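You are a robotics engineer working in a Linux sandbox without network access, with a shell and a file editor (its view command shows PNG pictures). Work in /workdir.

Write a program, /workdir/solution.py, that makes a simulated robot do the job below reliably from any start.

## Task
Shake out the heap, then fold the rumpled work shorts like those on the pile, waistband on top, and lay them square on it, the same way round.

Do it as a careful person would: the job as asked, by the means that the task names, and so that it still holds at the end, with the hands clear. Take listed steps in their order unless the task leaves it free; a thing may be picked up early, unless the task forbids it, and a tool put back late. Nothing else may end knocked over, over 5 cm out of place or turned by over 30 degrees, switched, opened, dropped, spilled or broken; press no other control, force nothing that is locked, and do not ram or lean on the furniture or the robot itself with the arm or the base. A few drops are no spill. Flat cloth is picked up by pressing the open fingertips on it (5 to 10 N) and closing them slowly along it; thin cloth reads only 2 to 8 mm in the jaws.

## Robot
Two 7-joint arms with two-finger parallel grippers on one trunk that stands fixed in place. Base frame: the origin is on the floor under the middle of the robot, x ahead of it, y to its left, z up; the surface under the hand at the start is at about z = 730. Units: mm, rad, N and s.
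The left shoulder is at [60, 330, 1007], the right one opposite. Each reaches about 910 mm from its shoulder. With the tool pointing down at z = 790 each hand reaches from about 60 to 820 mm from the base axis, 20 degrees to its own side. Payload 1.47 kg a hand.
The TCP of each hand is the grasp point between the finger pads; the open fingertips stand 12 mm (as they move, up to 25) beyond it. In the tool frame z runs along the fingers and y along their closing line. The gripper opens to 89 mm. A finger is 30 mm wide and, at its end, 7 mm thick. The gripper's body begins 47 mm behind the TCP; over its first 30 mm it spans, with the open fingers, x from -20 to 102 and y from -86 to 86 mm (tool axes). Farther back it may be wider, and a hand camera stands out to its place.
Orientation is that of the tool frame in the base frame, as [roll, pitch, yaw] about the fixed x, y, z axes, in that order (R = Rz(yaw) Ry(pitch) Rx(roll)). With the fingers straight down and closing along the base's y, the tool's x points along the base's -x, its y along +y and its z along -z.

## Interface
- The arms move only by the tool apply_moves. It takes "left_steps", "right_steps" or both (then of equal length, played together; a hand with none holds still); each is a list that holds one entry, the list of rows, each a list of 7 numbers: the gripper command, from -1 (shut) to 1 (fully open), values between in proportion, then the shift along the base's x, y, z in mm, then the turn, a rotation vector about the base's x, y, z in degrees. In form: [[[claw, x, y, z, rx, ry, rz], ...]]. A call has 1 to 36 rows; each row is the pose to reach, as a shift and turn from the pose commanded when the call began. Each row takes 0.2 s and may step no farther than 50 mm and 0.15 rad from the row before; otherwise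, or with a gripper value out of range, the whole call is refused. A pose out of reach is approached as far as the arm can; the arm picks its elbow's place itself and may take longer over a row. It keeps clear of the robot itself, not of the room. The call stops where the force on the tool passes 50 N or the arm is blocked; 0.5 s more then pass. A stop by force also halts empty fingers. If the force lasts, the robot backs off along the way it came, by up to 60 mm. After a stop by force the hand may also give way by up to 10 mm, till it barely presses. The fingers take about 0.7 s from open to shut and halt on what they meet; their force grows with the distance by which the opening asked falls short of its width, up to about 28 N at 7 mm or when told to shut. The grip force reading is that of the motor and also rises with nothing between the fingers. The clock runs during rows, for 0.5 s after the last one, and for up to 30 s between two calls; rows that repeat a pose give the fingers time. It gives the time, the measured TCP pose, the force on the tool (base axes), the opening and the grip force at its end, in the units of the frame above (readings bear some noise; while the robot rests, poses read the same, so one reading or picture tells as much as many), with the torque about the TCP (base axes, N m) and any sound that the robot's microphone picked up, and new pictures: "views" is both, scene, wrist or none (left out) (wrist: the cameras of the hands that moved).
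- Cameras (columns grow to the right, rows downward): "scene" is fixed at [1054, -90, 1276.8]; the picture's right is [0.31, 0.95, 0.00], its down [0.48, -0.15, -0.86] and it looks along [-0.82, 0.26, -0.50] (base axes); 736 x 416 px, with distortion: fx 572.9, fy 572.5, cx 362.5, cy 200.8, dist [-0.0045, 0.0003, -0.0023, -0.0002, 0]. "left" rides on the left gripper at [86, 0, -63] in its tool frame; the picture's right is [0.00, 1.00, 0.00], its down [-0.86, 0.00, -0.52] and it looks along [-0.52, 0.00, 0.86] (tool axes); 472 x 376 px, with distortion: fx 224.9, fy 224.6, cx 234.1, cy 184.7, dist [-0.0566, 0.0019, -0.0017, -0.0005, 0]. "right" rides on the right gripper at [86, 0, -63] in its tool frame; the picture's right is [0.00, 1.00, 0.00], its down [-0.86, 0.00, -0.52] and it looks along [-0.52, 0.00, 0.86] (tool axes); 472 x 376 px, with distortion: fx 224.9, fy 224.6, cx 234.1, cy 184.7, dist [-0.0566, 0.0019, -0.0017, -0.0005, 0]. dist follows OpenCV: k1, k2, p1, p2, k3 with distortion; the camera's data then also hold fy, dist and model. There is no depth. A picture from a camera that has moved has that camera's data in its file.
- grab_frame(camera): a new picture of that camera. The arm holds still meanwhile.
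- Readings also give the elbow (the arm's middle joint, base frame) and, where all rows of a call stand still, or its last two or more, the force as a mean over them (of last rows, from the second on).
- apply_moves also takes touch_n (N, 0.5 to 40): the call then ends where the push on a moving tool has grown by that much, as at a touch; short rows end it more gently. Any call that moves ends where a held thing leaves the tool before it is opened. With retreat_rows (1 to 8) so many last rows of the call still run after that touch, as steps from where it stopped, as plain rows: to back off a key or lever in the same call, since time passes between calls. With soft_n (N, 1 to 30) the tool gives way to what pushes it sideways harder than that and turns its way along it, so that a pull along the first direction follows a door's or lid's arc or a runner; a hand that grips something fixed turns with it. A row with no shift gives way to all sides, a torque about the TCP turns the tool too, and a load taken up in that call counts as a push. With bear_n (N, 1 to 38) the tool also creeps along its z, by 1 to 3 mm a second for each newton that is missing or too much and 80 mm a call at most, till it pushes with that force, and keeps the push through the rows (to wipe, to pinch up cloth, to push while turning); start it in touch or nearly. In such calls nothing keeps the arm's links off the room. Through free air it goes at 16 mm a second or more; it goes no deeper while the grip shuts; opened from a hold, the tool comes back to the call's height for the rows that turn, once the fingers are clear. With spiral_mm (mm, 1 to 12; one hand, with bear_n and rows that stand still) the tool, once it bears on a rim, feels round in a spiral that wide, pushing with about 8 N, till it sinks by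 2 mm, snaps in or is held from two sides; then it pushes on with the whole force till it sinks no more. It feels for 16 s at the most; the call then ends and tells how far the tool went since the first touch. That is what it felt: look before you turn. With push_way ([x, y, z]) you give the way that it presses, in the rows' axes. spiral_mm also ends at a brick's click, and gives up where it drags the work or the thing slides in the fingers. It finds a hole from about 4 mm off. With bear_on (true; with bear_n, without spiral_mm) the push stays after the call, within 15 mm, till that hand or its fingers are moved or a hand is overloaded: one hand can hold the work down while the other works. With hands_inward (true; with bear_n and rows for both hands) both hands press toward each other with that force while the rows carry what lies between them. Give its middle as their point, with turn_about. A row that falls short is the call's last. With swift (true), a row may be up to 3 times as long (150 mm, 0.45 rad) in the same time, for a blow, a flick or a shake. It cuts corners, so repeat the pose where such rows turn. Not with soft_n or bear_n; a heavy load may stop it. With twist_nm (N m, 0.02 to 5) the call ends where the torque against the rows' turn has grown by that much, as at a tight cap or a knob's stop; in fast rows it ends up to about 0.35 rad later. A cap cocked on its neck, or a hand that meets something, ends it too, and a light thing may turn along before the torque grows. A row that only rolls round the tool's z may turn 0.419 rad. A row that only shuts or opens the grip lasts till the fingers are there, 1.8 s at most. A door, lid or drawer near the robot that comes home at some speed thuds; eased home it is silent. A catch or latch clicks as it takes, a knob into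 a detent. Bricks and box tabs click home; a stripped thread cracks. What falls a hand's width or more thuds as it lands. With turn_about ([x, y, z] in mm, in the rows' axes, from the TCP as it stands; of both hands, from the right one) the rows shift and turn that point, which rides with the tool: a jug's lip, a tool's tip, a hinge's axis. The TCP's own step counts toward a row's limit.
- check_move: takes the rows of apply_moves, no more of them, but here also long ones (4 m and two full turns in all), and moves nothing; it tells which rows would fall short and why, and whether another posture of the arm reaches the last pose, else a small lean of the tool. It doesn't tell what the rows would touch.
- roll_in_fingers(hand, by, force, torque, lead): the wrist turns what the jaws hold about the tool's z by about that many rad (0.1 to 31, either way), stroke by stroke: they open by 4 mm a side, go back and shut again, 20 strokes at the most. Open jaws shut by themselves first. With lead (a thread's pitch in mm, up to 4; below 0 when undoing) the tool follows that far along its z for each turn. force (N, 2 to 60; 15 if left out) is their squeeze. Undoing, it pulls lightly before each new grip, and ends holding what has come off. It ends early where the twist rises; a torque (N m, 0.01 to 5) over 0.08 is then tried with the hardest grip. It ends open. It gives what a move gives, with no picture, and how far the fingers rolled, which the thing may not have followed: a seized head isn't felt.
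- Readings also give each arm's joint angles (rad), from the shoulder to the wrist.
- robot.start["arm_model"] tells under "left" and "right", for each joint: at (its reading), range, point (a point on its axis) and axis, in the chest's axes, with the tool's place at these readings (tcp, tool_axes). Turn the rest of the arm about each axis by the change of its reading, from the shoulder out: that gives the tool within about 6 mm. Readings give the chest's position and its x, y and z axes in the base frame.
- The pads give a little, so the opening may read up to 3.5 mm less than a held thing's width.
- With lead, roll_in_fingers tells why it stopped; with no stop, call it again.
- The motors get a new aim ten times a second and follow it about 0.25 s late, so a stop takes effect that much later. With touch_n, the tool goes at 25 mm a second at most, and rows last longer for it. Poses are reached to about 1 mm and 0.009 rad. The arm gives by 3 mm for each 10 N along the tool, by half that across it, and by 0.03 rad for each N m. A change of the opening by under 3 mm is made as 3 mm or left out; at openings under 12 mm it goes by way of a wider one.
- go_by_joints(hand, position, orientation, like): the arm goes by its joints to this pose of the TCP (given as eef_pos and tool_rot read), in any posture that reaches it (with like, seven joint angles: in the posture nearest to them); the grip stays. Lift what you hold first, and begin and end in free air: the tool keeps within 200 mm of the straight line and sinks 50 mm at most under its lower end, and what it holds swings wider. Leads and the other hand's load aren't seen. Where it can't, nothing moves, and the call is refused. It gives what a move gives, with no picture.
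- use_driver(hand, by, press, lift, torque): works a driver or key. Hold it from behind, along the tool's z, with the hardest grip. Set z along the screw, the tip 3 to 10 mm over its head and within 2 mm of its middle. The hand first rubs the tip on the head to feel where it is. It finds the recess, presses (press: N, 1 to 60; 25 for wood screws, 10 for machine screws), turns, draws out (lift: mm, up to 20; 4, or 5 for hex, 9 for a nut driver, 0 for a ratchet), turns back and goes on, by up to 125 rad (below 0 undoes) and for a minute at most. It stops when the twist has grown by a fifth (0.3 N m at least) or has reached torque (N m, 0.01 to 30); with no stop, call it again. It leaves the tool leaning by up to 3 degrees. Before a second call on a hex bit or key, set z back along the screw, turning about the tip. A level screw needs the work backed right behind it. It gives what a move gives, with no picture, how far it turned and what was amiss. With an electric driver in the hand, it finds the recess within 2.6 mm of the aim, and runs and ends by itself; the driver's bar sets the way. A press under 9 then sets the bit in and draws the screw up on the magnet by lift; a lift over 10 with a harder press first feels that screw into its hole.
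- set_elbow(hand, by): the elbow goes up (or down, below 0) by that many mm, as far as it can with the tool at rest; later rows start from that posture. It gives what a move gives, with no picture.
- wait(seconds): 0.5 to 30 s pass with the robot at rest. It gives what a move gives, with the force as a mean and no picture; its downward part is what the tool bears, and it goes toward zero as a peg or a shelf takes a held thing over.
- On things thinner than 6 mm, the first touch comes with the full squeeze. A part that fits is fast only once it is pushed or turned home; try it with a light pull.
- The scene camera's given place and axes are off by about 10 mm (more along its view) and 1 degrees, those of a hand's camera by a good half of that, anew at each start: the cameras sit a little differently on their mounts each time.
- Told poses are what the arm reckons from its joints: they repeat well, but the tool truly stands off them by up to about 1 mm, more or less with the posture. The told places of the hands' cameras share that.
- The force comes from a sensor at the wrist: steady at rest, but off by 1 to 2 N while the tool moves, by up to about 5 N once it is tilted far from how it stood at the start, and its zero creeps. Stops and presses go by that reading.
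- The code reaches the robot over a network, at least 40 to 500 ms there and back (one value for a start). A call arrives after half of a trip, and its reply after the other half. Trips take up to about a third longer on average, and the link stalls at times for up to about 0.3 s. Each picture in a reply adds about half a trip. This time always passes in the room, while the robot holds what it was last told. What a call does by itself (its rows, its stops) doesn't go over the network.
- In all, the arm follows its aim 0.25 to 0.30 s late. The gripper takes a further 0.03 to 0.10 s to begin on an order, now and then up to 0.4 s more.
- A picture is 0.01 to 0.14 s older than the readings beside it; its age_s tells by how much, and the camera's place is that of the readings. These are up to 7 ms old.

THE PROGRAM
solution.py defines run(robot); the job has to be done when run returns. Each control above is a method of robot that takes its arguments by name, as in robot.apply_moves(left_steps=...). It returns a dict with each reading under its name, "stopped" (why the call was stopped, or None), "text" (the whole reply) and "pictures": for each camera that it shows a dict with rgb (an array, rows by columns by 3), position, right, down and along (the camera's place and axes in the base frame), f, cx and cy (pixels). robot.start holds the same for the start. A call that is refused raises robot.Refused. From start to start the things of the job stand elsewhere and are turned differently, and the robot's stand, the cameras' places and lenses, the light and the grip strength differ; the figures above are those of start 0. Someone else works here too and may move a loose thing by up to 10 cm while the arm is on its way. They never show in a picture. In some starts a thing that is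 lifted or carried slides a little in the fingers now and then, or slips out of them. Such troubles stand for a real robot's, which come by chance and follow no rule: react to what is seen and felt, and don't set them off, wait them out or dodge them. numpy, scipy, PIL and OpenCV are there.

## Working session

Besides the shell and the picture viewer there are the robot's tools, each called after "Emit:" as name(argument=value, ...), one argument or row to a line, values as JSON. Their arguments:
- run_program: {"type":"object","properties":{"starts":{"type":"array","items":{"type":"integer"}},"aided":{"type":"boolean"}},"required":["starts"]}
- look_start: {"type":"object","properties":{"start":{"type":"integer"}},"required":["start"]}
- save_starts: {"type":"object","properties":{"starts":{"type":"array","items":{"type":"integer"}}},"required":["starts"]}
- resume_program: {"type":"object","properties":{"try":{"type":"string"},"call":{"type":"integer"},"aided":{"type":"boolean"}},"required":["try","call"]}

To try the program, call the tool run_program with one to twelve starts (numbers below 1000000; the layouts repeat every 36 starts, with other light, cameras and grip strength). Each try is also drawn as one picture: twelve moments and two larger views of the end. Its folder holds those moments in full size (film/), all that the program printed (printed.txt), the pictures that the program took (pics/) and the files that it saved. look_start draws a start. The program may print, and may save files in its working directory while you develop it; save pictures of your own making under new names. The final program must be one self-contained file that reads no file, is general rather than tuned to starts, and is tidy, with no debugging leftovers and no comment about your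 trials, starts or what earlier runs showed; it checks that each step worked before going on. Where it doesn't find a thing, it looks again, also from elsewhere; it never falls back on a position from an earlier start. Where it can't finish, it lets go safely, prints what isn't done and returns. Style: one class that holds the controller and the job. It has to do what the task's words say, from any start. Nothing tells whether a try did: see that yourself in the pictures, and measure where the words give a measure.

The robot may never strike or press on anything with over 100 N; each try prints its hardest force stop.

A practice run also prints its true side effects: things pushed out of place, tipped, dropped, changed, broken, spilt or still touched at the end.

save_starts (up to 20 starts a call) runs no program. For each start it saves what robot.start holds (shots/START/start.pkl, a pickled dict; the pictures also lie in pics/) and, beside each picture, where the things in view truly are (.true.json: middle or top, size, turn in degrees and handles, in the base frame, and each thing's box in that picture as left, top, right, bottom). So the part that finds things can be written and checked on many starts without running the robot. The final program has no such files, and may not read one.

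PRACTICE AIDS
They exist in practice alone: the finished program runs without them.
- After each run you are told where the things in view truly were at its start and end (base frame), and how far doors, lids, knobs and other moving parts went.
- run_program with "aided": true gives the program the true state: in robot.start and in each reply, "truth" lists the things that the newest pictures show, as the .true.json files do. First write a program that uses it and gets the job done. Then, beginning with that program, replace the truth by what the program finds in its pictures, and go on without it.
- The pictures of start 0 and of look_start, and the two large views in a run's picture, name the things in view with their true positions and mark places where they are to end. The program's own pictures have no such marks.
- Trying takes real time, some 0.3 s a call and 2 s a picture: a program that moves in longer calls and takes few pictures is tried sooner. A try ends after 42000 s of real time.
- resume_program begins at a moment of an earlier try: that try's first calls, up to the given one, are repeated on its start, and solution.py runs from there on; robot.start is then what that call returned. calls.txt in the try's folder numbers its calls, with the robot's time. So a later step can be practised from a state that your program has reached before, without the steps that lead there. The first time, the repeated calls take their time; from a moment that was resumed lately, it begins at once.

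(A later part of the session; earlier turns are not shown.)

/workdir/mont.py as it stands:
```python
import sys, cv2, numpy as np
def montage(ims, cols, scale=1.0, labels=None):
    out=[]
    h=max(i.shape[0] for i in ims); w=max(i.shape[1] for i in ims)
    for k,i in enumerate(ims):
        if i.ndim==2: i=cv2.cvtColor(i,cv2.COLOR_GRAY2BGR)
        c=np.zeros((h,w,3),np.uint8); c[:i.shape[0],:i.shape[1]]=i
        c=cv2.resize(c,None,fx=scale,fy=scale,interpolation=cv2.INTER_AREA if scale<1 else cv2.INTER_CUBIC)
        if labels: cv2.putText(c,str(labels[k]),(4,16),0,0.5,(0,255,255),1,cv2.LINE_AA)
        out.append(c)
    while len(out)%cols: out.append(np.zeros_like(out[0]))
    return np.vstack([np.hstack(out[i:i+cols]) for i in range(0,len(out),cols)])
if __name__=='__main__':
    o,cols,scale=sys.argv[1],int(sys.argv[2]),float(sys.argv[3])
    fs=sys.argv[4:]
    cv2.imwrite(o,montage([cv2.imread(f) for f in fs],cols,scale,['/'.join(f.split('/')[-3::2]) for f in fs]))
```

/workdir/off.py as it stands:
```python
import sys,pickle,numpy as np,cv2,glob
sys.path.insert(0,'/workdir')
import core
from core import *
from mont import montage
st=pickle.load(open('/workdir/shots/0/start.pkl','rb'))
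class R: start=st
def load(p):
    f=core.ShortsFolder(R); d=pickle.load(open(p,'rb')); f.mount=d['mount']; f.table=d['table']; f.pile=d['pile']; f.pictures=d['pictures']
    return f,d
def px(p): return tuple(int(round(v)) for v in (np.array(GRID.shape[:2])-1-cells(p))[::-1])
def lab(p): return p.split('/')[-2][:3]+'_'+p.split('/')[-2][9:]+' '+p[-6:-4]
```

```bash
cd /workdir; sed -n 850,1170p core.py
```

```text
            self.let_go(HANDS)

    def hold_by_waist(self, mask):
        """Takes the shorts by their waistband and lays them flat. Returns False if it is not at hand."""
        edge, inward, whole = self.waistband(mask)
        length, distance = 0 if edge is None else np.linalg.norm(edge[-1] - edge[0]), distance_to(mask)
        whole = whole and length > 345
        if length < 280 or not whole and self.history[-1] == "band":
            return False
        way = (edge[-1] - edge[0]) / length
        if whole:
            other = edge[::-1], True
        elif distance(edge[0] + 357 * way + 15 * inward)[0] < -6:
            other = np.vstack([edge[:86], edge[0] + 372 * way])[::-1], True
        else:
            other = edge[:-12][:72][::-1], False
        grips = []
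        for end, corner in ((edge, True), other):
            along = unit(end[20] - end[3])
            deeper = unit(inward - (inward @ along) * along)
            point = end[0] + (26 * along + 26 * deeper if corner else 40 * deeper)
            out = -unit(deeper + corner * along)
            if not self.can_pinch(point, 45 * out) or distance(point)[0] > -8:
                return False
            grips.append((point, out, corner))
        options = [(*self.plan_pair([left[0], right[0]], [heading(left[1]) + 90, heading(right[1]) + 90]),
                    dict(left=left, right=right)) for left, right in (grips, grips[::-1])]
        _, poses, swing, grips = min(options, key=lambda option: option[0])
        if poses is None:
            return False
        self.history.append("waist" if whole else "band")
        if self.pinch(poses, {h: grips[h][1] for h in HANDS}, 45):
            slants = {h: 45 * side * grips[h][2] for h, side in SIDES}
            gap = self.lift_pair(poses, swing, 375, {h: slants[h] - 90 for h in HANDS})
            self.lay_flat(gap, {h: toward(slants[h]) for h in HANDS}, np.sign(sum(slants.values())) * (172 - gap / 2))
        else:
            self.history[-1] = "missed"
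        return True

    def was_just_held(self, point):
        """Whether a point lies near the line between the places where the hands last let go."""
        return bool(self.released) and np.linalg.norm(
            np.linspace(self.released[0], self.released[-1], 20) - point, axis=1).min() < 115

    def hold_by_tips(self, mask):
        """Takes the shorts by two corners far apart, spreads and shakes them. Returns False if none will do."""
        grips, pairs = self.tip_grips(mask), []
        just_held = [int(self.was_just_held(grip[0])) for grip in grips]
        for i, a in enumerate(grips):
            for j, b in enumerate(grips[:i]):
                length = way_through(mask, a[0], b[0])
                fresh = just_held[i] + just_held[j] < (1 if self.history[-1] in ("waist", "band") else 2)
                if length > 400 and np.linalg.norm(a[0] - b[0]) > 200 and fresh:
                    pairs.append((length + 2 * (min(a[2], 70) + min(b[2], 70)), a, b))
        for _, a, b in sorted(pairs, key=lambda pair: -pair[0])[:3]:
            _, poses, swing = min((self.plan_pair([left[0], right[0]], [left[1], right[1]])
                                   for left, right in ((a, b), (b, a))), key=lambda plan: plan[0])
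            if poses:
                self.history.append("tips")
                if self.pinch(poses):
                    self.lay_toward_robot(self.lift_pair(poses, swing, 570))
                return True
        return False

    def spread(self, mask, smooth):
        """Takes the shorts one step nearer to lying flat; a hold that has just left them creased is not repeated."""
        last = self.history[-1]
        if self.has_room() and last != "begun" and self.history[-2:] != ["missed"] * 2:
            if (smooth or last != "waist") and self.hold_by_waist(mask):
                return
            legs_free = last in ("waist", "band") and mask.sum() > 0.8 * fill(placed(FLAT, [750, 300, 0])).sum()
            if (legs_free or last in ("one", "tips")) and self.history[-4:] != ["tips"] * 4 and self.hold_by_tips(mask):
                return
        self.history.append("one")
        self.hang_by_one(mask)

    # ---- Folding ----

    @staticmethod
    def sides_at(mask, place, s):
        """How far the silhouette reaches to the right and to the left of the centre line, s from the waist."""
        across = np.arange(-380, 380, 1.0)
        inside = across[distance_to(mask)(placed(np.c_[np.full(len(across), -s), across], place)) < 0]
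        return (inside.min(), inside.max()) if len(inside) else (0.0, 0.0)

    def lies_flat(self, mask):
        """The shorts' place if they lie flat with their hems near; else None."""
        place, misfit = fit(FLAT, mask, [SLANT], self.edge)
        limit = min(13 + 3 * self.history.count("waist"), 24)
        right, left = self.sides_at(mask, place, 150)
        return place if np.percentile(abs(misfit), 90) < limit and left - right > 478 - limit else None

    def overhangs(self, place):
        """How far the right seam stands over the table's edge, at the cross fold and at the hem."""
        return self.edge - placed([(-HOLD_AT, -HOLD_WIDTH), (-470, -294)], place)[:, 1]

    def lack_of_room(self, place):
        """How far flat shorts have to go to the left, lest they slide off the table once they are halved."""
        return max(self.overhangs(place) - (30, 42))

    def lies_halved(self, mask):
        """The shorts' place if one leg lies on the other; else None."""
        place, misfit = fit(HALF, mask, [SLANT], self.edge)
        return place if np.percentile(abs(misfit), 90) < 24 and abs(place[2] - SLANT) < 14 else None

    def fold_in_half(self, mask, place):
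        """Lays the left leg on the right one, held by its side seam and by its hem corner. Returns True if they held."""
        left = toward(place[2] + 90)
        drag = max(self.lack_of_room(place), 0) * left
        rim = placed(smooth_rim(mask) - place[:2], [0, 0, -place[2]])
        grips = {"left": (np.array([-100, self.sides_at(mask, place, 100)[1]]) - 22 * toward(70), 70, 0),
                 "right": (rim[np.argmax(rim @ toward(135))] + (27, -19), TAB_WAY, TAB_SHORT)}
        poses, start, end, outs = {}, {}, {}, {}
        for hand, (point, out, short) in grips.items():
            start[hand], end[hand] = (placed(p, place) + drag for p in (point, point * [1, -1] + (0, short)))
            outs[hand] = toward(place[2] + out)
            poses[hand] = self.stance(hand, start[hand], place[2] + out - 90, 15, self.table)[0]
        if any(pose is None for pose in poses.values()):
            return False
        if not self.pinch({h: pose - np.r_[drag, np.zeros(5)] for h, pose in poses.items()}, outs, 42):
            return False
        self.holding, legs = set(), []
        if np.linalg.norm(drag) > 3:
            self.move({h: self.shifted(h, np.r_[drag, -12]) for h in HANDS}, step=12)
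        turns = {"left": 2 * wrap(place[2] - poses["left"][3], 180), "right": -82 - poses["right"][3]}
        for part, rise in ((0.06, 0.25), (0.25, 0.6), (0.5, 0.78), (0.75, 0.6), (0.94, 0.25), (1, 0)):
            legs.append({})
            for h in HANDS:
                tip = np.r_[start[h] + (end[h] - start[h]) * part,
                            self.table + (12 if h == "left" else 16) + rise * np.linalg.norm(end[h] - start[h]) / 2]
                yaw = poses[h][3] + part * turns[h]
                lean = self.at(h, tip + (0, 0, 24), yaw, way=toward(yaw) if h == "left" else left)[4:6]
                legs[-1][h] = self.tipped(tip, yaw, lean)
        held = self.move(*legs[:4], step=40)
        held = self.move(*legs[4:], step=25) and held and self.holds(*HANDS)
        wipes = dict(left=-42 * left, right=30 * toward(place[2] - 155))
        self.move(dict({h: self.shifted(h, grip=-0.1) for h in HANDS}, rows=3), {"rows": 2},
                  dict({h: self.shifted(h, np.r_[wipes[h], 4], -0.1) for h in HANDS}, rows=3),
                  {h: self.shifted(h, np.r_[wipes[h] - 15 * left, 60], -0.1) for h in HANDS})
        self.released = []
        return held

    def take_at_fold(self, mask, place):
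        """Grips all layers at either end of the cross fold. Returns the gap between the fingertips, or None.

        The left hand pinches the centre fold; the right one takes the seams over the table's edge from the side."""
        left = toward(place[2] + 90)
        fold = placed([-HOLD_AT, self.sides_at(mask, place, HOLD_AT - 20)[1]], place)
        pose = self.stance("left", fold - INSET * left, place[2], 0, self.table + 4, turns=[0])[0]
        right = placed([-HOLD_AT, self.sides_at(mask, place, HOLD_AT)[0]], place)
        pull = self.edge - OVERHANG - min(right[1], fold[1] - HOLD_WIDTH + 10)
        seam = fold - left * (fold[1] - self.edge + 9) / left[1]

        def slid(way):
            return {"left": pose + np.r_[way * left, 6, np.zeros(4)]}

        def beside(back, height, grip):
            lying = self.tipped([*(seam - back * left), self.table + height], place[2], 85 * left)
            return {"right": np.r_[lying[:6], grip]}
        if pose is None or not self.pinch({"left": pose}, {"left": left}, INSET + 20, press=8):
            return None
        self.holding = set()
        self.move(slid(0), slid(pull), step=12)
        arrived = self.move(beside(80, 170, OPEN), beside(80, -8, OPEN), beside(12, -8, OPEN))
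        for attempt in range(4 * arrived):
            self.move(beside(-19, -8, OPEN), touch_n=8)
            self.move(dict(beside(-13, 2, 0.4), rows=2), beside(-3, 8, 0.26), {"rows": 2}, beside(0, 5, -0.4),
                      beside(0, 4, SHUT), {"rows": 2})
            width = self.reading["right_width"]
            if self.holds(*HANDS) and (2.85 if attempt < 2 else 0) < width < 14:
                self.holding = set(HANDS)
                return np.linalg.norm(fold - seam) + pull - INSET
            if width >= 14:     # the jaws have the table's top
                seam = seam - 5 * left
            else:               # the jaws have one leg at the most: both hands draw the shorts farther out
                pull -= 16
                self.move({**slid(pull), **beside(16, 4, SHUT)}, step=6)
            self.move(dict(right=self.shifted("right", grip=OPEN), rows=3), beside(16, -8, OPEN))
        self.let_go(HANDS)
        return None

    def drape_on_pile(self, gap):
        """Lets both ends hang from the cross fold and draws them onto the pile, the legs underneath."""
        turn = heading(self.pose["right"][4:6]) - 90
        yaw = self.pose["left"][3] - turn
        here = (self.pose["left"][:3] + 24 * self.rotation(self.pose["left"])[:, 2])[:2]

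        def hold(point, angle, height, low=0.0):
            left = toward(angle + 90)
            return {"left": self.tipped([*point, height], yaw + angle, 10 * (1 - low) * toward(angle)),
                    "right": self.tipped([*(point - (gap - 1) * left), height], angle, (85 - 25 * low) * left)}

        def over(u, height, low=0.0):
            point = placed([u, PACKET[:, 1].max() - INSET - 1 + 8 * low], self.pile)
            return hold(point, self.pile[2], self.table + PILE_TOP + height, low)
        if not self.move(hold(here, turn, self.table + 40), hold(here, turn, self.table + 370), step=35):
            raise Slipped
        self.shake(HANDS, 60)
        if not (self.move(over(200, 280), {"rows": 3})
                and self.move(over(200, 212), over(110, 200), over(10, 115, 0.4), step=20)):
            raise Slipped
        self.holding = set()
        for _ in range(2):
            if self.move(over(-75, 45, 0.9), over(-103, 26, 1), over(-103, 16, 1), step=15):
                break
        out = {h: np.r_[side * toward(self.pile[2] + 90), 0] for h, side in SIDES}
        self.move(dict({h: self.shifted(h, (0, 0, 4), -0.6) for h in HANDS}, rows=3), {"rows": 2})
        self.move({h: self.shifted(h, 50 * out[h]) for h in HANDS}, step=15)
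        self.move({h: self.shifted(h, 10 * out[h] + (0, 0, 50)) for h in HANDS},
                  {h: self.at(h, self.pose[h][:3] + 70 * out[h] + (0, 0, 220)) for h in HANDS})
        self.move({"right": self.rest_pose("right")})

    def measure_packet(self):
        """How far cloth reaches beyond the pile's near, right, far and left edge, and how creased its top is."""
        parts = self.view_pile(PILE_TOP + 14)
        self.pile_shape = placed(smooth_rim(parts[0], 10) - self.pile[:2], [0, 0, -self.pile[2]])
        rim = placed(GRID[np.any(parts, 0)] - self.pile[:2], [0, 0, -self.pile[2]])
        beyond = np.r_[PACKET.min(0) - rim.min(0), rim.max(0) - PACKET.max(0)]
        shade = np.log(self.top_view(self.pictures[0], self.table + PILE_TOP + 20)[0].mean(2) + 5)
        creases = ndimage.gaussian_filter(shade, 2) - ndimage.gaussian_filter(shade, 7)
        return beyond, creases[fill(placed([(-95, 0), (60, 0), (60, 115), (-95, 115)], self.pile))].std()

    def lies_neatly(self):
        """Whether the shorts lie smooth and square on the pile; the first attempts are judged more strictly."""
        beyond, creases = self.measure_packet()
        limit = min(17 + 3 * self.history.count("take"), 23)
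        return (beyond - (3, 6, 0, 0)).max() < limit and creases < 0.04

    def lift_off_pile(self):
        """Takes the badly laid shorts off the pile again."""
        self.history.append("one")
        self.make_room()
        for spot, opening in (((85, 45), 40), ((-40, 30), 40), ((-40, 30), 55)):
            pose = self.stance("left", placed(spot, self.pile), self.pile[2], 90, self.table + PILE_TOP + 14)[0]
            if pose is not None and self.pinch({"left": pose}, opening=opening, press=5):
                self.pile_shape = PACKET
                self.carry({"left": ([*pose[:2], self.table + 480], None)})
                self.shake_and_draw_out()
                self.find_pile()
                return
        raise Unfinished("the shorts lie on the pile, but not neatly")

    # ---- The job ----

    def advance(self):
        """Looks at the shorts and takes the next step. Returns True once they lie neatly on the pile."""
        mask = self.survey()
        if mask is None:
            if "take" not in self.history[-2:]:
                raise Unfinished("the shorts are not to be seen on the table")
            self.lift_off_pile()
            return False
        if not self.history:
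            self.feel_table(mask)
            self.history.append("begun")
        last, place = self.history[-1], None
        if last in ("halved", "take") and "halved" in self.history[-3:]:
            halved = self.lies_halved(mask)
            if halved is not None:
                return self.lay_on_pile(mask, halved)
        if last in ("waist", "band", "missed") and self.history[-3:] != ["missed"] * 3:
            place = self.lies_flat(mask)
        if place is not None and -38 < self.lack_of_room(place) < 30 and abs(place[2] - SLANT) < 6:
            self.history.append("halved" if self.fold_in_half(mask, place) else "missed")
        elif not self.make_room(mask):
            self.spread(mask, place is not None)
        return False

    def lay_on_pile(self, mask, place):
        """Brings the pile within reach of both hands, then folds the halved shorts across onto it."""
        self.check_pile()
        if np.linalg.norm((self.pile - NEAR_SPOT)[:2]) > 40:
            if not self.move_board(NEAR_SPOT, 15, mask) and np.linalg.norm((self.pile - NEAR_SPOT)[:2]) > 40:
                self.history.append("missed")
            return False
        self.rest()
        self.history.append("take")
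        gap = self.take_at_fold(mask, place)
        if gap is None:
            return False
        self.drape_on_pile(gap)
        if self.lies_neatly():
            return True
        if self.reading["t"] > PATIENCE - 450:
            raise Unfinished("the shorts lie on the pile, but not neatly")
        self.lift_off_pile()
        return False

    def fold_onto_pile(self):
        self.get_bearings()
        for _ in range(ROUNDS):
            if self.reading["t"] > PATIENCE:
                break
            try:
                if self.advance():
                    return
            except Slipped:
                self.history.append("missed")
                self.put_down()
        raise Unfinished("the shorts could not be folded neatly")

    def tidy_up(self):
        """Lets go, slides the board back to its place and takes the hands away."""
        if any(pose[6] < OPEN or pose[2] < self.table + 150 for pose in self.pose.values()):
            self.put_down()
        self.rest()
        if self.home is not None:
            self.move_board(self.home, 18)
            self.rest()
            if np.linalg.norm((self.pile - self.home)[:2]) > 40 or abs(self.pile[2] - self.home[2]) > 20:
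                raise Unfinished("the board is not back in its place")

    def work(self):
        for step in (self.fold_onto_pile, self.tidy_up):
            try:
                step()
            except (Unfinished, self.robot.Refused) as trouble:
                print("Not done:", trouble)
```

```bash
cd /workdir; cat tmp/halfeval.py; cat tmp/foldfilm.py; cat tmp/neat.py; cat tmp/half.py; nproc
```

```text
import sys,glob,re,ast,numpy as np
for run in sys.argv[1:]:
  for d in sorted(glob.glob('runs/%s_start*'%run)):
    L=[l for l in open(d+'/log.txt').read().split('\n') if not l.startswith('   true')]
    var=next((l[11:] for l in L if l.startswith('== variant')),'')
    for i,l in enumerate(L):
        if not l.startswith('== fold ['): continue
        flat=next(x for x in L[i::-1] if x.startswith('== flat fit')); half=next((x for x in L[i:] if x.startswith('== half fit')),None)
        if not half: continue
        tr=lambda x:np.array(ast.literal_eval(x[x.index('([['):])[0],float)
        a,b=tr(flat),tr(half); pl=ast.literal_eval(flat[12:flat.index(']')+1]); pl2=[float(x) for x in half[13:half.index(']')].split()]
        back=a[1,1]>a[0,1]
        o=[1,0,2,3] if back else [0,1,3,2]   # top hem, low hem, top waist, low waist
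        calls=[x for x in L[i+1:i+14] if x.startswith('#')]
        k=max(j for j,x in enumerate(calls) if 'bear_n' in x)
        P=[re.findall(r' [lr](\[[^]]*\]) F(\[[^]]*\]) w(-?[\d.]+)',x) for x in calls[k:k+6]]
        P=[[(np.array(ast.literal_eval(p)),np.array(ast.literal_eval(f)),float(w)) for p,f,w in x] for x in P]
        j=next(j for j,x in enumerate(P) if x[0][0][2]>840)
        print(d[5:8],d[14:],var,'B' if back else 'F','drag' if j>2 else '    ','flat',np.round(pl).astype(int),'->',np.round(np.array(pl2)-pl).astype(int),'hem0',a[o[0]].astype(int),'w',P[1][0][2],P[1][1][2],'Fmid',P[j][1][1][0],'end L',P[j+1][0][0],P[j+1][0][1],'R',P[j+1][1][0],P[j+1][1][1],'w',P[j+1][1][2],'| dlowwaist',(b[o[3]]-a[o[3]]).astype(int)[:2],'top-low waist',(b[o[2]]-b[o[3]]).astype(int)[:2])
import sys,glob,json,cv2,numpy as np
sys.path.insert(0,'/workdir')
from mont import montage
run=sys.argv[1]; ims=[];lb=[]
for s in sys.argv[2:]:
    fs=sorted(glob.glob('runs/%s_start%s/pics/*_scene.png'%(run,s)))[:]
    fs=[f for f in fs if int(f.split('/')[-1][:3])>5]
    n=[int(f.split('/')[-1][:3]) for f in fs]
    k=next((i for i in range(3,len(n)) if n[i]-n[i-1]>4 and i>4),len(n))
    for f in fs[k-4:k]:
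        ims.append(np.clip(cv2.imread(f)[130:330,130:450]*1.4,0,255).astype(np.uint8)); lb.append(s+' '+f[-13:-10])
cv2.imwrite('tmp/a.png',montage(ims,4,1.2,lb))
import sys; sys.path.insert(0,'/workdir')
from off import *
rows=[]
for p in [p for r in sys.argv[1:] for p in sorted(glob.glob('runs/%s_*/top_*.pkl'%r))]:
    f,d=load(p)
    if d['tag'] not in ('final','draped','laid') or d['mask'] is not None: continue
    pile=d['pile']; U,V=np.meshgrid(np.arange(200,-200,-2.),np.arange(220,-200,-2.),indexing='ij')
    P=placed(np.dstack([U,V]),pile); P=np.dstack([P,np.full(U.shape,f.table+44+20)])
    ims=[];r=[]
    for pic in f.pictures:
        u,v=f.project(pic,P); c=cv2.remap(pic['rgb'].astype('f4'),u,v,cv2.INTER_CUBIC); ims.append(c)
        g=np.log(c.mean(2)+5); hp=cv2.GaussianBlur(g,(0,0),2)-cv2.GaussianBlur(g,(0,0),7)
        reg=(U>-95)&(U<60)&(V<115)&(V>0); r.append(np.sqrt((hp[reg]**2).mean())*1000)
    im=ims[0]; g=np.median(im[60:140,60:110]); im=np.ascontiguousarray(np.clip((im-g)*2.2+130,0,255).astype('u1')[...,::-1])
    cv2.polylines(im,[np.round((np.array([220,200])-PACKET[:,::-1])/2).astype(int)],True,(0,255,255),1)
    t=d['truth']; rows.append((min(r),im,'%s %.0f %.0f z%d'%(lab(p)[1:-3],min(r),max(r),t['top_z']-774 if t else 0)))
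rows.sort(key=lambda r:r[0]); print(len(rows))
cv2.imwrite('tmp/a.png',montage([r[1] for r in rows],7 if len(rows)>12 else 4,1.05 if len(rows)>12 else 1.8,[r[2] for r in rows]))
# half.py RUN : sharp rectified views of the half-folded shorts (tag 'take')
import sys; sys.path.insert(0,'/workdir')
from off import *
ims=[];lb=[]
for p in sorted(glob.glob('runs/%s_*/top_*.pkl'%sys.argv[1])):
    f,d=load(p)
    if (d['tag']!=sys.argv[2] and lab(p) not in sys.argv[3:]) or d['mask'] is None: continue
    X,Y=np.meshgrid(np.arange(780,230,-1.),np.arange(210,-140,-1.),indexing='ij'); P=np.dstack([X,Y,np.full(X.shape,738.)])
    tot=0;W=0
    for pic in d['pictures']:
        u,v=f.project(pic,P); c=cv2.remap(pic['rgb'].astype(np.float32),u,v,cv2.INTER_CUBIC); sh=cv2.remap(f.clear_of_fingers(pic),u,v,cv2.INTER_NEAREST)>0
        w=sh*(1e-9+ndimage.distance_transform_edt(sh)**4); tot=tot+c*w[...,None]; W=W+w
    im=tot/np.maximum(W,1e-12)[...,None]; g=np.median(im[200:300,150:200]); im=np.ascontiguousarray(np.clip((im-g)*2.6+130,0,255).astype(np.uint8)[...,::-1])
    t=d['truth']
    if t:
        for q,col in zip(t['own_corners']+[t['neck']],[(0,0,255),(0,128,255),(0,255,0),(0,160,0),(255,255,255)]):
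            cv2.circle(im,(int(210-q[1]),int(780-q[0])),3,col,-1); cv2.putText(im,'%d'%(q[2]-730),(int(215-q[1]),int(780-q[0])),0,.5,col,1)
    ims.append(im); lb.append(lab(p))
cv2.imwrite('tmp/a.png',montage(ims,min(len(ims),4 if len(ims)<=8 else 6),1.05 if len(ims)<=8 else .72,lb))
2
```

```bash
cd /workdir; python3 tmp/halfeval.py 028 029; python3 tmp/half.py 029 halved
```

```text
028 47 172 -6 B      flat [731 138  -8] -> [-19 -30  -3] hem0 [297 489 746] w 2.9 2.9 Fmid 3.2 end L [595 -47 766] [-4.8  0.   5.2] R [255 -67 765] [ 4.4  1.8 16.3] w 3.6 | dlowwaist [-22 -16] top-low waist [-12  -4]
028 48 157 8 B      flat [735 135  -6] -> [-23 -15   1] hem0 [303 473 742] w 2.3 3.3 Fmid 5.2 end L [606 -55 767] [-6.4 -0.7  0.7] R [275 -66 767] [ 4.2  3.  16.7] w 3.6 | dlowwaist [-17 -12] top-low waist [-10  -4]
028 58 172 8 F      flat [734 140  -8] -> [ 3  2 -2] hem0 [299 482 741] w 3.0 8.5 Fmid 2.4 end L [602 -39 769] [-1.1  0.3 -0.2] R [261 -52 764] [-0.8  0.8  9.7] w 3.0 | dlowwaist [ 0 -1] top-low waist [ 1 21]
028 67 172 -6 B      flat [736 137  -6] -> [-22 -38  -3] hem0 [289 472 743] w 3.5 3.5 Fmid 5.4 end L [605 -51 767] [-8.7 -0.9  2.3] R [269 -72 772] [ 9.6  2.5 16.3] w 3.8 | dlowwaist [-18 -14] top-low waist [-11 -29]
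028 71 172 8 B      flat [734 138  -6] -> [  1 -10  -1] hem0 [307 478 746] w 3.2 8.0 Fmid 1.7 end L [603 -48 763] [-3.  -0.6  1.9] R [272 -67 766] [3.4 1.3 3.6] w 2.9 | dlowwaist [ 1 -6] top-low waist [-5  3]
029 41 157.0 -1 F      flat [734 137  -7] -> [-63 -39   4] hem0 [300 482 749] w 2.9 2.9 Fmid 7.6 end L [592 -53 765] [-14.6  -1.1   7.8] R [266 -61 775] [15.5  2.4  8.1] w 2.9 | dlowwaist [-42 -11] top-low waist [-35 -40]
029 43 157.0 4 F      flat [741 137  -7] -> [ 2  4 -1] hem0 [303 481 745] w 2.7 8.2 Fmid 1.2 end L [610 -46 761] [-0.1  0.4  0.6] R [273 -68 762] [-0.3  0.7  5.2] w 3.7 | dlowwaist [ 1 -6] top-low waist [-14  12]
029 44 157.0 -1 B      flat [732 133  -6] -> [ 3 -4 -1] hem0 [289 474 745] w 3.6 2.9 Fmid 0.2 end L [601 -51 762] [-0.3 -0.3  1.7] R [260 -76 771] [-0.2  0.2  0.6] w 2.9 | dlowwaist [ 1 -2] top-low waist [-12   7]
029 45 157.0 4 B      flat [732 127  -6] -> [0 3 0] hem0 [291 467 744] w 2.3 9.6 Fmid 0.7 end L [601 -58 762] [-1.3  0.5  2.1] R [264 -76 769] [1.2 0.7 0.1] w 3.2 | dlowwaist [ 1 -1] top-low waist [-6  1]
029 49 157.0 -1 B      flat [733 136  -7] -> [-40 -59  -6] hem0 [292 472 745] w 2.4 3.6 Fmid 5.1 end L [596 -52 764] [-9.2  0.8  6.5] R [262 -61 773] [8.4 2.4 6.7] w 3.1 | dlowwaist [-38 -18] top-low waist [-43 -44]
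029 50 157.0 4 B      flat [738 135  -6] -> [-28  -6   3] hem0 [297 450 748] w 2.3 3.9 Fmid 4.8 end L [606 -57 762] [-3.5 -0.3  1.3] R [280 -68 768] [ 5.8 -1.4 10.2] w 3.6 | dlowwaist [-7 -3] top-low waist [-17   4]
029 56 157.0 -1 B      flat [732 136  -7] -> [-46 -61  -6] hem0 [295 493 741] w 3.2 2.9 Fmid 7.4 end L [594 -52 767] [-13.4  -2.4   3.8] R [262 -71 774] [15.7  2.4  4. ] w 2.9 | dlowwaist [-48 -21] top-low waist [-20 -38]
029 57 157.0 4 B      flat [739 135  -6] -> [ 19 -54  -7] hem0 [294 473 746] w 3.3 3.6 Fmid 2.2 end L [610 -50 762] [-0.1  0.3 -0.2] R [273 -76 763] [-0.4  0.1  3.4] w 2.7 | dlowwaist [ -3 -46] top-low waist [-1  3]
029 61 157.0 4 B      flat [728 130  -8] -> [-16  -8   0] hem0 [294 475 743] w 2.5 3.2 Fmid 4.7 end L [591 -55 762] [-4.6  0.4  1.4] R [257 -62 772] [4.3 0.  5. ] w 3.6 | dlowwaist [-3  9] top-low waist [-19 -12]
029 65 157.0 -1 B      flat [734 137  -6] -> [ 16 -51  -6] hem0 [290 472 745] w 2.7 9.2 Fmid 1.3 end L [605 -48 762] [ 0.4 -0.6  0.9] R [266 -80 769] [-0.3  0.9  0.8] w 9.5 | dlowwaist [ -3 -55] top-low waist [-11  17]
029 70 157.0 4 F      flat [734 140  -6] -> [-37 -33   0] hem0 [299 471 748] w 2.3 3.2 Fmid 2.4 end L [602 -52 763] [-6.8  0.4  4.6] R [276 -78 768] [4.6 0.9 9.1] w 3.5 | dlowwaist [-26 -14] top-low waist [ -9 -10]
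```

View /workdir/tmp/a.png

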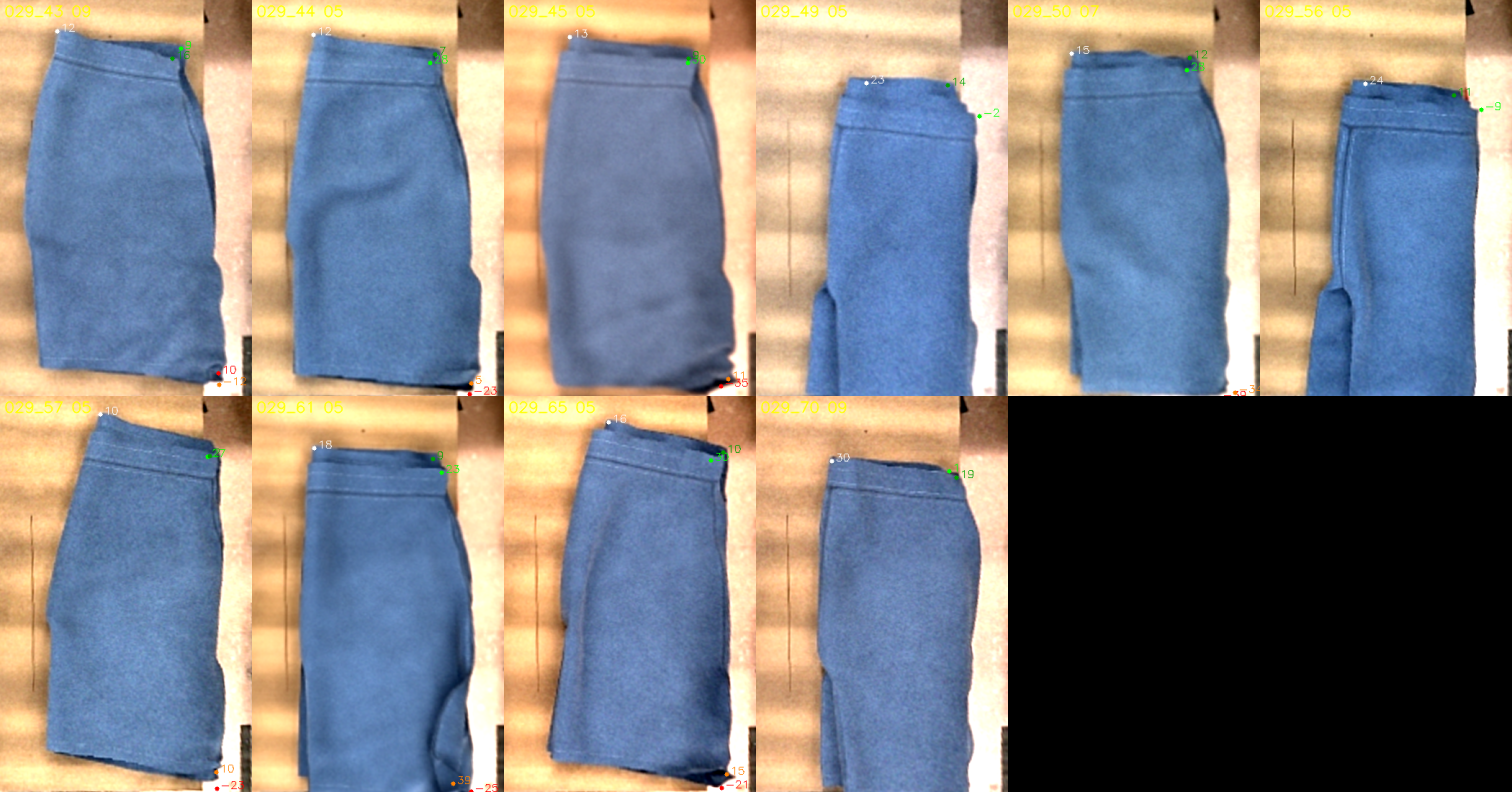

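```bash
cd /workdir; for s in 57 65; do echo "--- $s"; awk '/== sides/{f=1} f{print} /== neat/{if(f)exit}' runs/029_start$s/log.txt | cut -c1-260 | sed 's/ e-\?[0-9]* q\[[^]]*\]//g; s/ r[0-9]* / /' | grep -v "^   true" | head -34; done
```

```text
--- 57
== sides (np.float64(-236.0), np.float64(1.0)) overhangs [45. 21.]
== take [[505, 116, 758, -13, 0, 0, -1]]
#114 apply  t295.7 l[511, 139, 858] F[0.1, -0.1, -0.6] w45.6/0
#115 apply  t297.1 l[510, 139, 770] F[0.1, 0.1, -0.3] w45.6/0
#116 apply {'bear_n': 8} t298.7 l[511, 139, 758] F[0.6, -0.8, 2.3] w45.9/1
#117 apply {'bear_n': 8} t301.4 l[508, 118, 760] F[0.2, 2.4, 8.4] w3.3/27
#118 apply  t302.2 l[505, 117, 780] F[0.3, 0.3, -0.6] w2.7/26
#119 apply  t303.9 l[507, 126, 762] F[0.3, -1.9, 4.9] w3.3/27
#120 apply  t308.5 r[450, -123, 717] F[-0.9, 0.9, 0.4] w88.8/0
#121 apply {'touch_n': 8} t310.6 r[458, -91, 718] F[-0.8, 0.8, 0.4] w88.8/0
#122 apply  t313.8 r[454, -111, 731] F[-0.4, 0.2, 4.0] w8.4/15
== took 220.25413904730806 3.3 8.4
#123 apply  t317.0 l[502, 129, 1119] F[-0.4, -1.0, -1.6] w2.7/27 r[454, -109, 1096] F[-0.5, 1.9, -1.3] w8.4/15
#124 apply {'swift': True} t319.7 l[502, 129, 1120] F[0.0, -0.6, -1.6] w2.7/27 r[454, -109, 1095] F[-0.1, 2.0, -0.6] w8.4/15
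#125 apply  t323.1 l[667, 513, 1073] F[-0.3, -0.7, -1.5] w2.7/27 r[626, 273, 1049] F[-1.0, 1.6, -0.9] w8.4/14
#126 apply  t327.2 l[484, 554, 908] F[-0.2, -1.0, -1.0] w2.7/27 r[441, 315, 890] F[0.1, 1.5, -0.4] w8.1/14
#127 apply  t330.6 l[377, 582, 813] F[0.2, 0.2, 5.7] w2.7/27 r[333, 347, 802] F[1.6, 1.4, 6.3] w8.1/14
#128 apply  t332.4 l[376, 582, 814] F[0.2, 0.5, -0.2] w17.7/0 r[332, 347, 804] F[1.2, 1.8, 5.6] w17.1/0
#129 apply  t334.1 l[386, 631, 813] F[0.1, 0.3, -0.5] w17.7/0 r[321, 299, 802] F[0.7, 3.4, 3.4] w17.7/0
#130 apply  t338.0 l[401, 699, 1034] F[0.0, 0.4, -0.5] w17.7/0 r[307, 228, 1020] F[0.5, 0.0, 0.4] w17.7/0
#131 apply  t341.9 r[481, -261, 1044] F[0.3, 0.1, -0.1] w88.8/0
#132 apply  t344.1 l[394, 469, 1084] F[0.0, 0.3, -0.4] w88.8/0
#133 apply  t345.9 l[483, 381, 1102] F[0.1, 0.1, -0.4] w88.8/0
== final beyond [25. 27. -3. -9.] creases 0.019 top 35.0 corners [[-141, -160, 1], [35, -190, -8], [119, 127, 14], [-161, 96, 1]] own [[37, -180, -18], [3, -150, 8], [123, -27, 24], [130, -51, 5]] neck [118, 124, 4]
#134 apply  t347.4 l[477, 478, 1096] F[0.3, 0.0, -0.1] w88.8/0
#135 apply  t352.9 r[398, 133, 851] F[-0.7, 1.1, 0.5] w88.8/0
#136 apply  t357.4 r[481, -262, 1043] F[0.5, 0.1, 0.2] w88.8/0
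== saved draped call 136 [421.0, 416.0, 783.0] [452.0, 428.0, 766.0] [453. 430. -12.]
== neat False
--- 65
== sides (np.float64(-245.0), np.float64(-7.0)) overhangs [48. 30.]
== take [[495, 107, 758, -12, 0, 0, -1]]
#100 apply  t279.1 l[499, 129, 858] F[0.3, 0.1, -0.1] w45.6/0
#101 apply  t280.6 l[500, 128, 772] F[0.5, -0.4, 0.5] w45.6/0
#102 apply {'bear_n': 8} t282.5 l[500, 129, 758] F[-0.3, 0.7, 3.0] w45.6/0
#103 apply {'bear_n': 8} t284.7 l[497, 107, 760] F[0.5, 2.7, 8.0] w6.5/14
#104 apply  t285.9 l[494, 106, 781] F[0.3, 0.0, -0.4] w3.6/8
#105 apply  t288.4 l[498, 125, 762] F[-0.3, -2.1, 2.8] w3.6/22
#106 apply  t293.3 r[448, -121, 724] F[-0.5, 1.0, -0.3] w88.4/0
#107 apply {'touch_n': 8} t295.6 r[454, -90, 725] F[-0.2, 1.2, -0.3] w88.4/0
#108 apply  t298.5 r[451, -109, 737] F[0.1, 0.8, 0.1] w7.7/22
== took 218.59871414726564 3.6 7.7
#109 apply  t302.0 l[493, 128, 1119] F[0.0, -2.3, -1.7] w3.2/22 r[451, -108, 1102] F[0.4, 3.3, -1.7] w7.1/22
#110 apply {'swift': True} t305.0 l[493, 128, 1120] F[0.2, -1.5, -1.1] w3.2/22 r[451, -108, 1102] F[0.0, 2.4, -1.4] w7.1/22
#111 apply  t308.6 l[675, 516, 1073] F[0.3, -1.7, -1.2] w3.2/22 r[634, 280, 1057] F[0.1, 2.3, -1.7] w7.1/22
#112 apply  t313.1 l[491, 556, 909] F[-0.6, -1.7, -0.8] w3.2/22 r[448, 321, 896] F[0.3, 2.1, -0.3] w7.1/22
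#113 apply  t316.7 l[384, 583, 811] F[0.5, -1.1, 2.3] w3.2/22 r[340, 351, 805] F[1.1, 1.0, 4.2] w7.1/22
#114 apply  t319.0 l[384, 584, 814] F[-0.1, -0.1, 0.0] w18.0/0 r[339, 350, 807] F[0.9, 1.3, 2.2] w18.0/0
#115 apply  t321.2 l[393, 633, 814] F[-0.2, -1.2, 0.2] w18.4/1 r[330, 300, 806] F[-0.6, 0.7, 0.0] w18.0/0
#116 apply  t325.4 l[407, 701, 1034] F[-0.3, -0.3, 0.0] w18.0/0 r[316, 232, 1026] F[-0.3, 0.3, -0.1] w18.0/0
#117 apply  t329.0 r[480, -260, 1050] F[-0.6, 0.7, -0.8] w88.7/0
#118 set_e {'hand': 'right', 'by': 300} t330.6 r[480, -260, 1050] F[-0.9, 0.6, -0.3] w88.7/0 right hand out of reach, approached as far as the arm can: row 1
#119 apply  t332.9 l[402, 471, 1085] F[0.1, -0.2, -0.3] w88.7/0
#120 apply  t334.8 l[492, 383, 1102] F[0.3, 0.0, -0.2] w88.7/0
== final beyond [22.  7. 14. 21.] creases 0.013 top 46.0 corners [[-145, -98, 22], [-2, -156, 20], [150, 130, 14], [-122, 164, 14]] own [[5, -143, 20], [-21, -122, 3], [121, 13, 34], [136, -39, 17]] neck [148, 131, 4]
#121 apply  t336.7 l[478, 480, 1096] F[0.3, -0.7, 0.0] w88.7/0
#122 apply  t341.5 r[406, 137, 858] F[-0.8, 0.9, 0.0] w88.7/0
#123 apply  t346.1 r[480, -260, 1051] F[-0.3, 0.9, 0.2] w88.7/0
== saved draped call 123 [443.0, 455.0, 787.0] [461.0, 429.0, 766.0] [461. 432. -11.]
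== neat False
```

```bash
cd /workdir; python3 tmp/neat.py 028 029; grep -h "== final\|== took\|== sides" runs/029_start*/log.txt | cut -c1-250
```

```text
15
== sides (np.float64(-265.0), np.float64(2.0)) overhangs [15. 13.]
== took 206.97368236260095 2.4 3.7
== final beyond [ 1. -1.  8.  6.] creases 0.027 top 32.0 corners [[-126, -128, 12], [50, -146, 23], [134, 157, 18], [-131, 150, 13]] own [[32, -113, 2], [46, -147, 11], [140, -37, 9], [139, -5, 20]] neck [137, 144, 2]
== sides (np.float64(-257.0), np.float64(-2.0)) overhangs [23. 20.]
== took 216.1876689827799 5.2 3.2
== final beyond [-2. -7.  6.  7.] creases 0.013 top 31.0 corners [[-123, -130, 9], [70, -134, 4], [137, 158, 5], [-136, 149, 2]] own [[70, -131, 18], [47, -111, 8], [137, 4, 22], [138, -28, 14]] neck [135, 150, -1]
== sides (np.float64(-257.0), np.float64(-4.0)) overhangs [25. 24.]
== took 215.88437284551858 3.6 3.6
== final beyond [ 1.  5. 15. 13.] creases 0.013 top 35.0 corners [[-120, -134, 4], [39, -153, 13], [145, 157, 11], [-128, 151, 16]] own [[33, -143, 8], [12, -123, 8], [141, -1, 31], [141, -18, 9]] neck [143, 156, 2]
== sides (np.float64(-221.0), np.float64(-24.0)) overhangs [53. 33.]
== took None 43.9 44.4
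== sides (np.float64(-232.0), np.float64(-5.0)) overhangs [53. 43.]
== took 217.05369969984548 2.4 4.8
== final beyond [ 7. 22. 20. -8.] creases 0.012 top 54.0 corners [[-126, -150, 22], [37, -146, 2], [154, 117, 3], [-124, 134, 23]] own [[20, -149, 49], [11, -143, 4], [116, -46, 27], [152, -25, 3]] neck [151, 100, 21]
== sides (np.float64(-234.0), np.float64(-5.0)) overhangs [46. 61.]
== took 214.28653335721287 3.6 3.9
== final beyond [11. -6. 12. 10.] creases 0.013 top 32.0 corners [[-123, -123, 0], [59, -135, 17], [146, 152, 9], [-138, 154, 16]] own [[59, -135, 17], [30, -112, 14], [131, -14, 32], [146, -15, 12]] neck [146, 152, 9]
== sides (np.float64(-227.0), np.float64(-27.0)) overhangs [47. 22.]
== took 219.74425935065332 4.0 3.6
== final beyond [ 8. 23. 12. 22.] creases 0.01 top 33.0 corners [[-132, -144, 1], [31, -168, 6], [127, 175, 1], [-136, 156, 20]] own [[29, -119, 25], [31, -168, 6], [127, -22, 10], [145, 33, 11]] neck [128, 155, 17]
== sides (np.float64(-236.0), np.float64(1.0)) overhangs [45. 21.]
== took 220.25413904730806 3.3 8.4
== final beyond [25. 27. -3. -9.] creases 0.019 top 35.0 corners [[-141, -160, 1], [35, -190, -8], [119, 127, 14], [-161, 96, 1]] own [[37, -180, -18], [3, -150, 8], [123, -27, 24], [130, -51, 5]] neck [118, 124, 4]
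== sides (np.float64(-253.0), np.float64(-12.0)) overhangs [32. 30.]
== took 215.92237164208555 8.6 3.6
== final beyond [ 6. -6. 15. 24.] creases 0.014 top 39.0 corners [[-128, -118, 11], [30, -139, 20], [150, 156, 10], [-114, 177, 16]] own [[25, -132, 11], [8, -109, 4], [125, -14, 21], [145, -14, 6]] neck [150, 156, 10]
== sides (np.float64(-245.0), np.float64(-7.0)) overhangs [48. 30.]
== took 218.59871414726564 3.6 7.7
== final beyond [22.  7. 14. 21.] creases 0.013 top 46.0 corners [[-145, -98, 22], [-2, -156, 20], [150, 130, 14], [-122, 164, 14]] own [[5, -143, 20], [-21, -122, 3], [121, 13, 34], [136, -39, 17]] neck [148, 131, 4]
== sides (np.float64(-223.0), np.float64(-9.0)) overhangs [57. 61.]
== took 215.14688962637985 4.1 4.9
== final beyond [ 7. -1.  9. -3.] creases 0.01 top 46.0 corners [[-135, -140, 10], [142, -25, 14], [139, 151, 14], [-136, 143, 6]] own [[21, -144, 15], [49, -81, 29], [137, -30, -6], [138, -20, 20]] neck [139, 151, 14]/workdir/tmp/neat.py:12: RuntimeWarning: invalid value encountered in log
  g=np.log(c.mean(2)+5); hp=cv2.GaussianBlur(g,(0,0),2)-cv2.GaussianBlur(g,(0,0),7)
```

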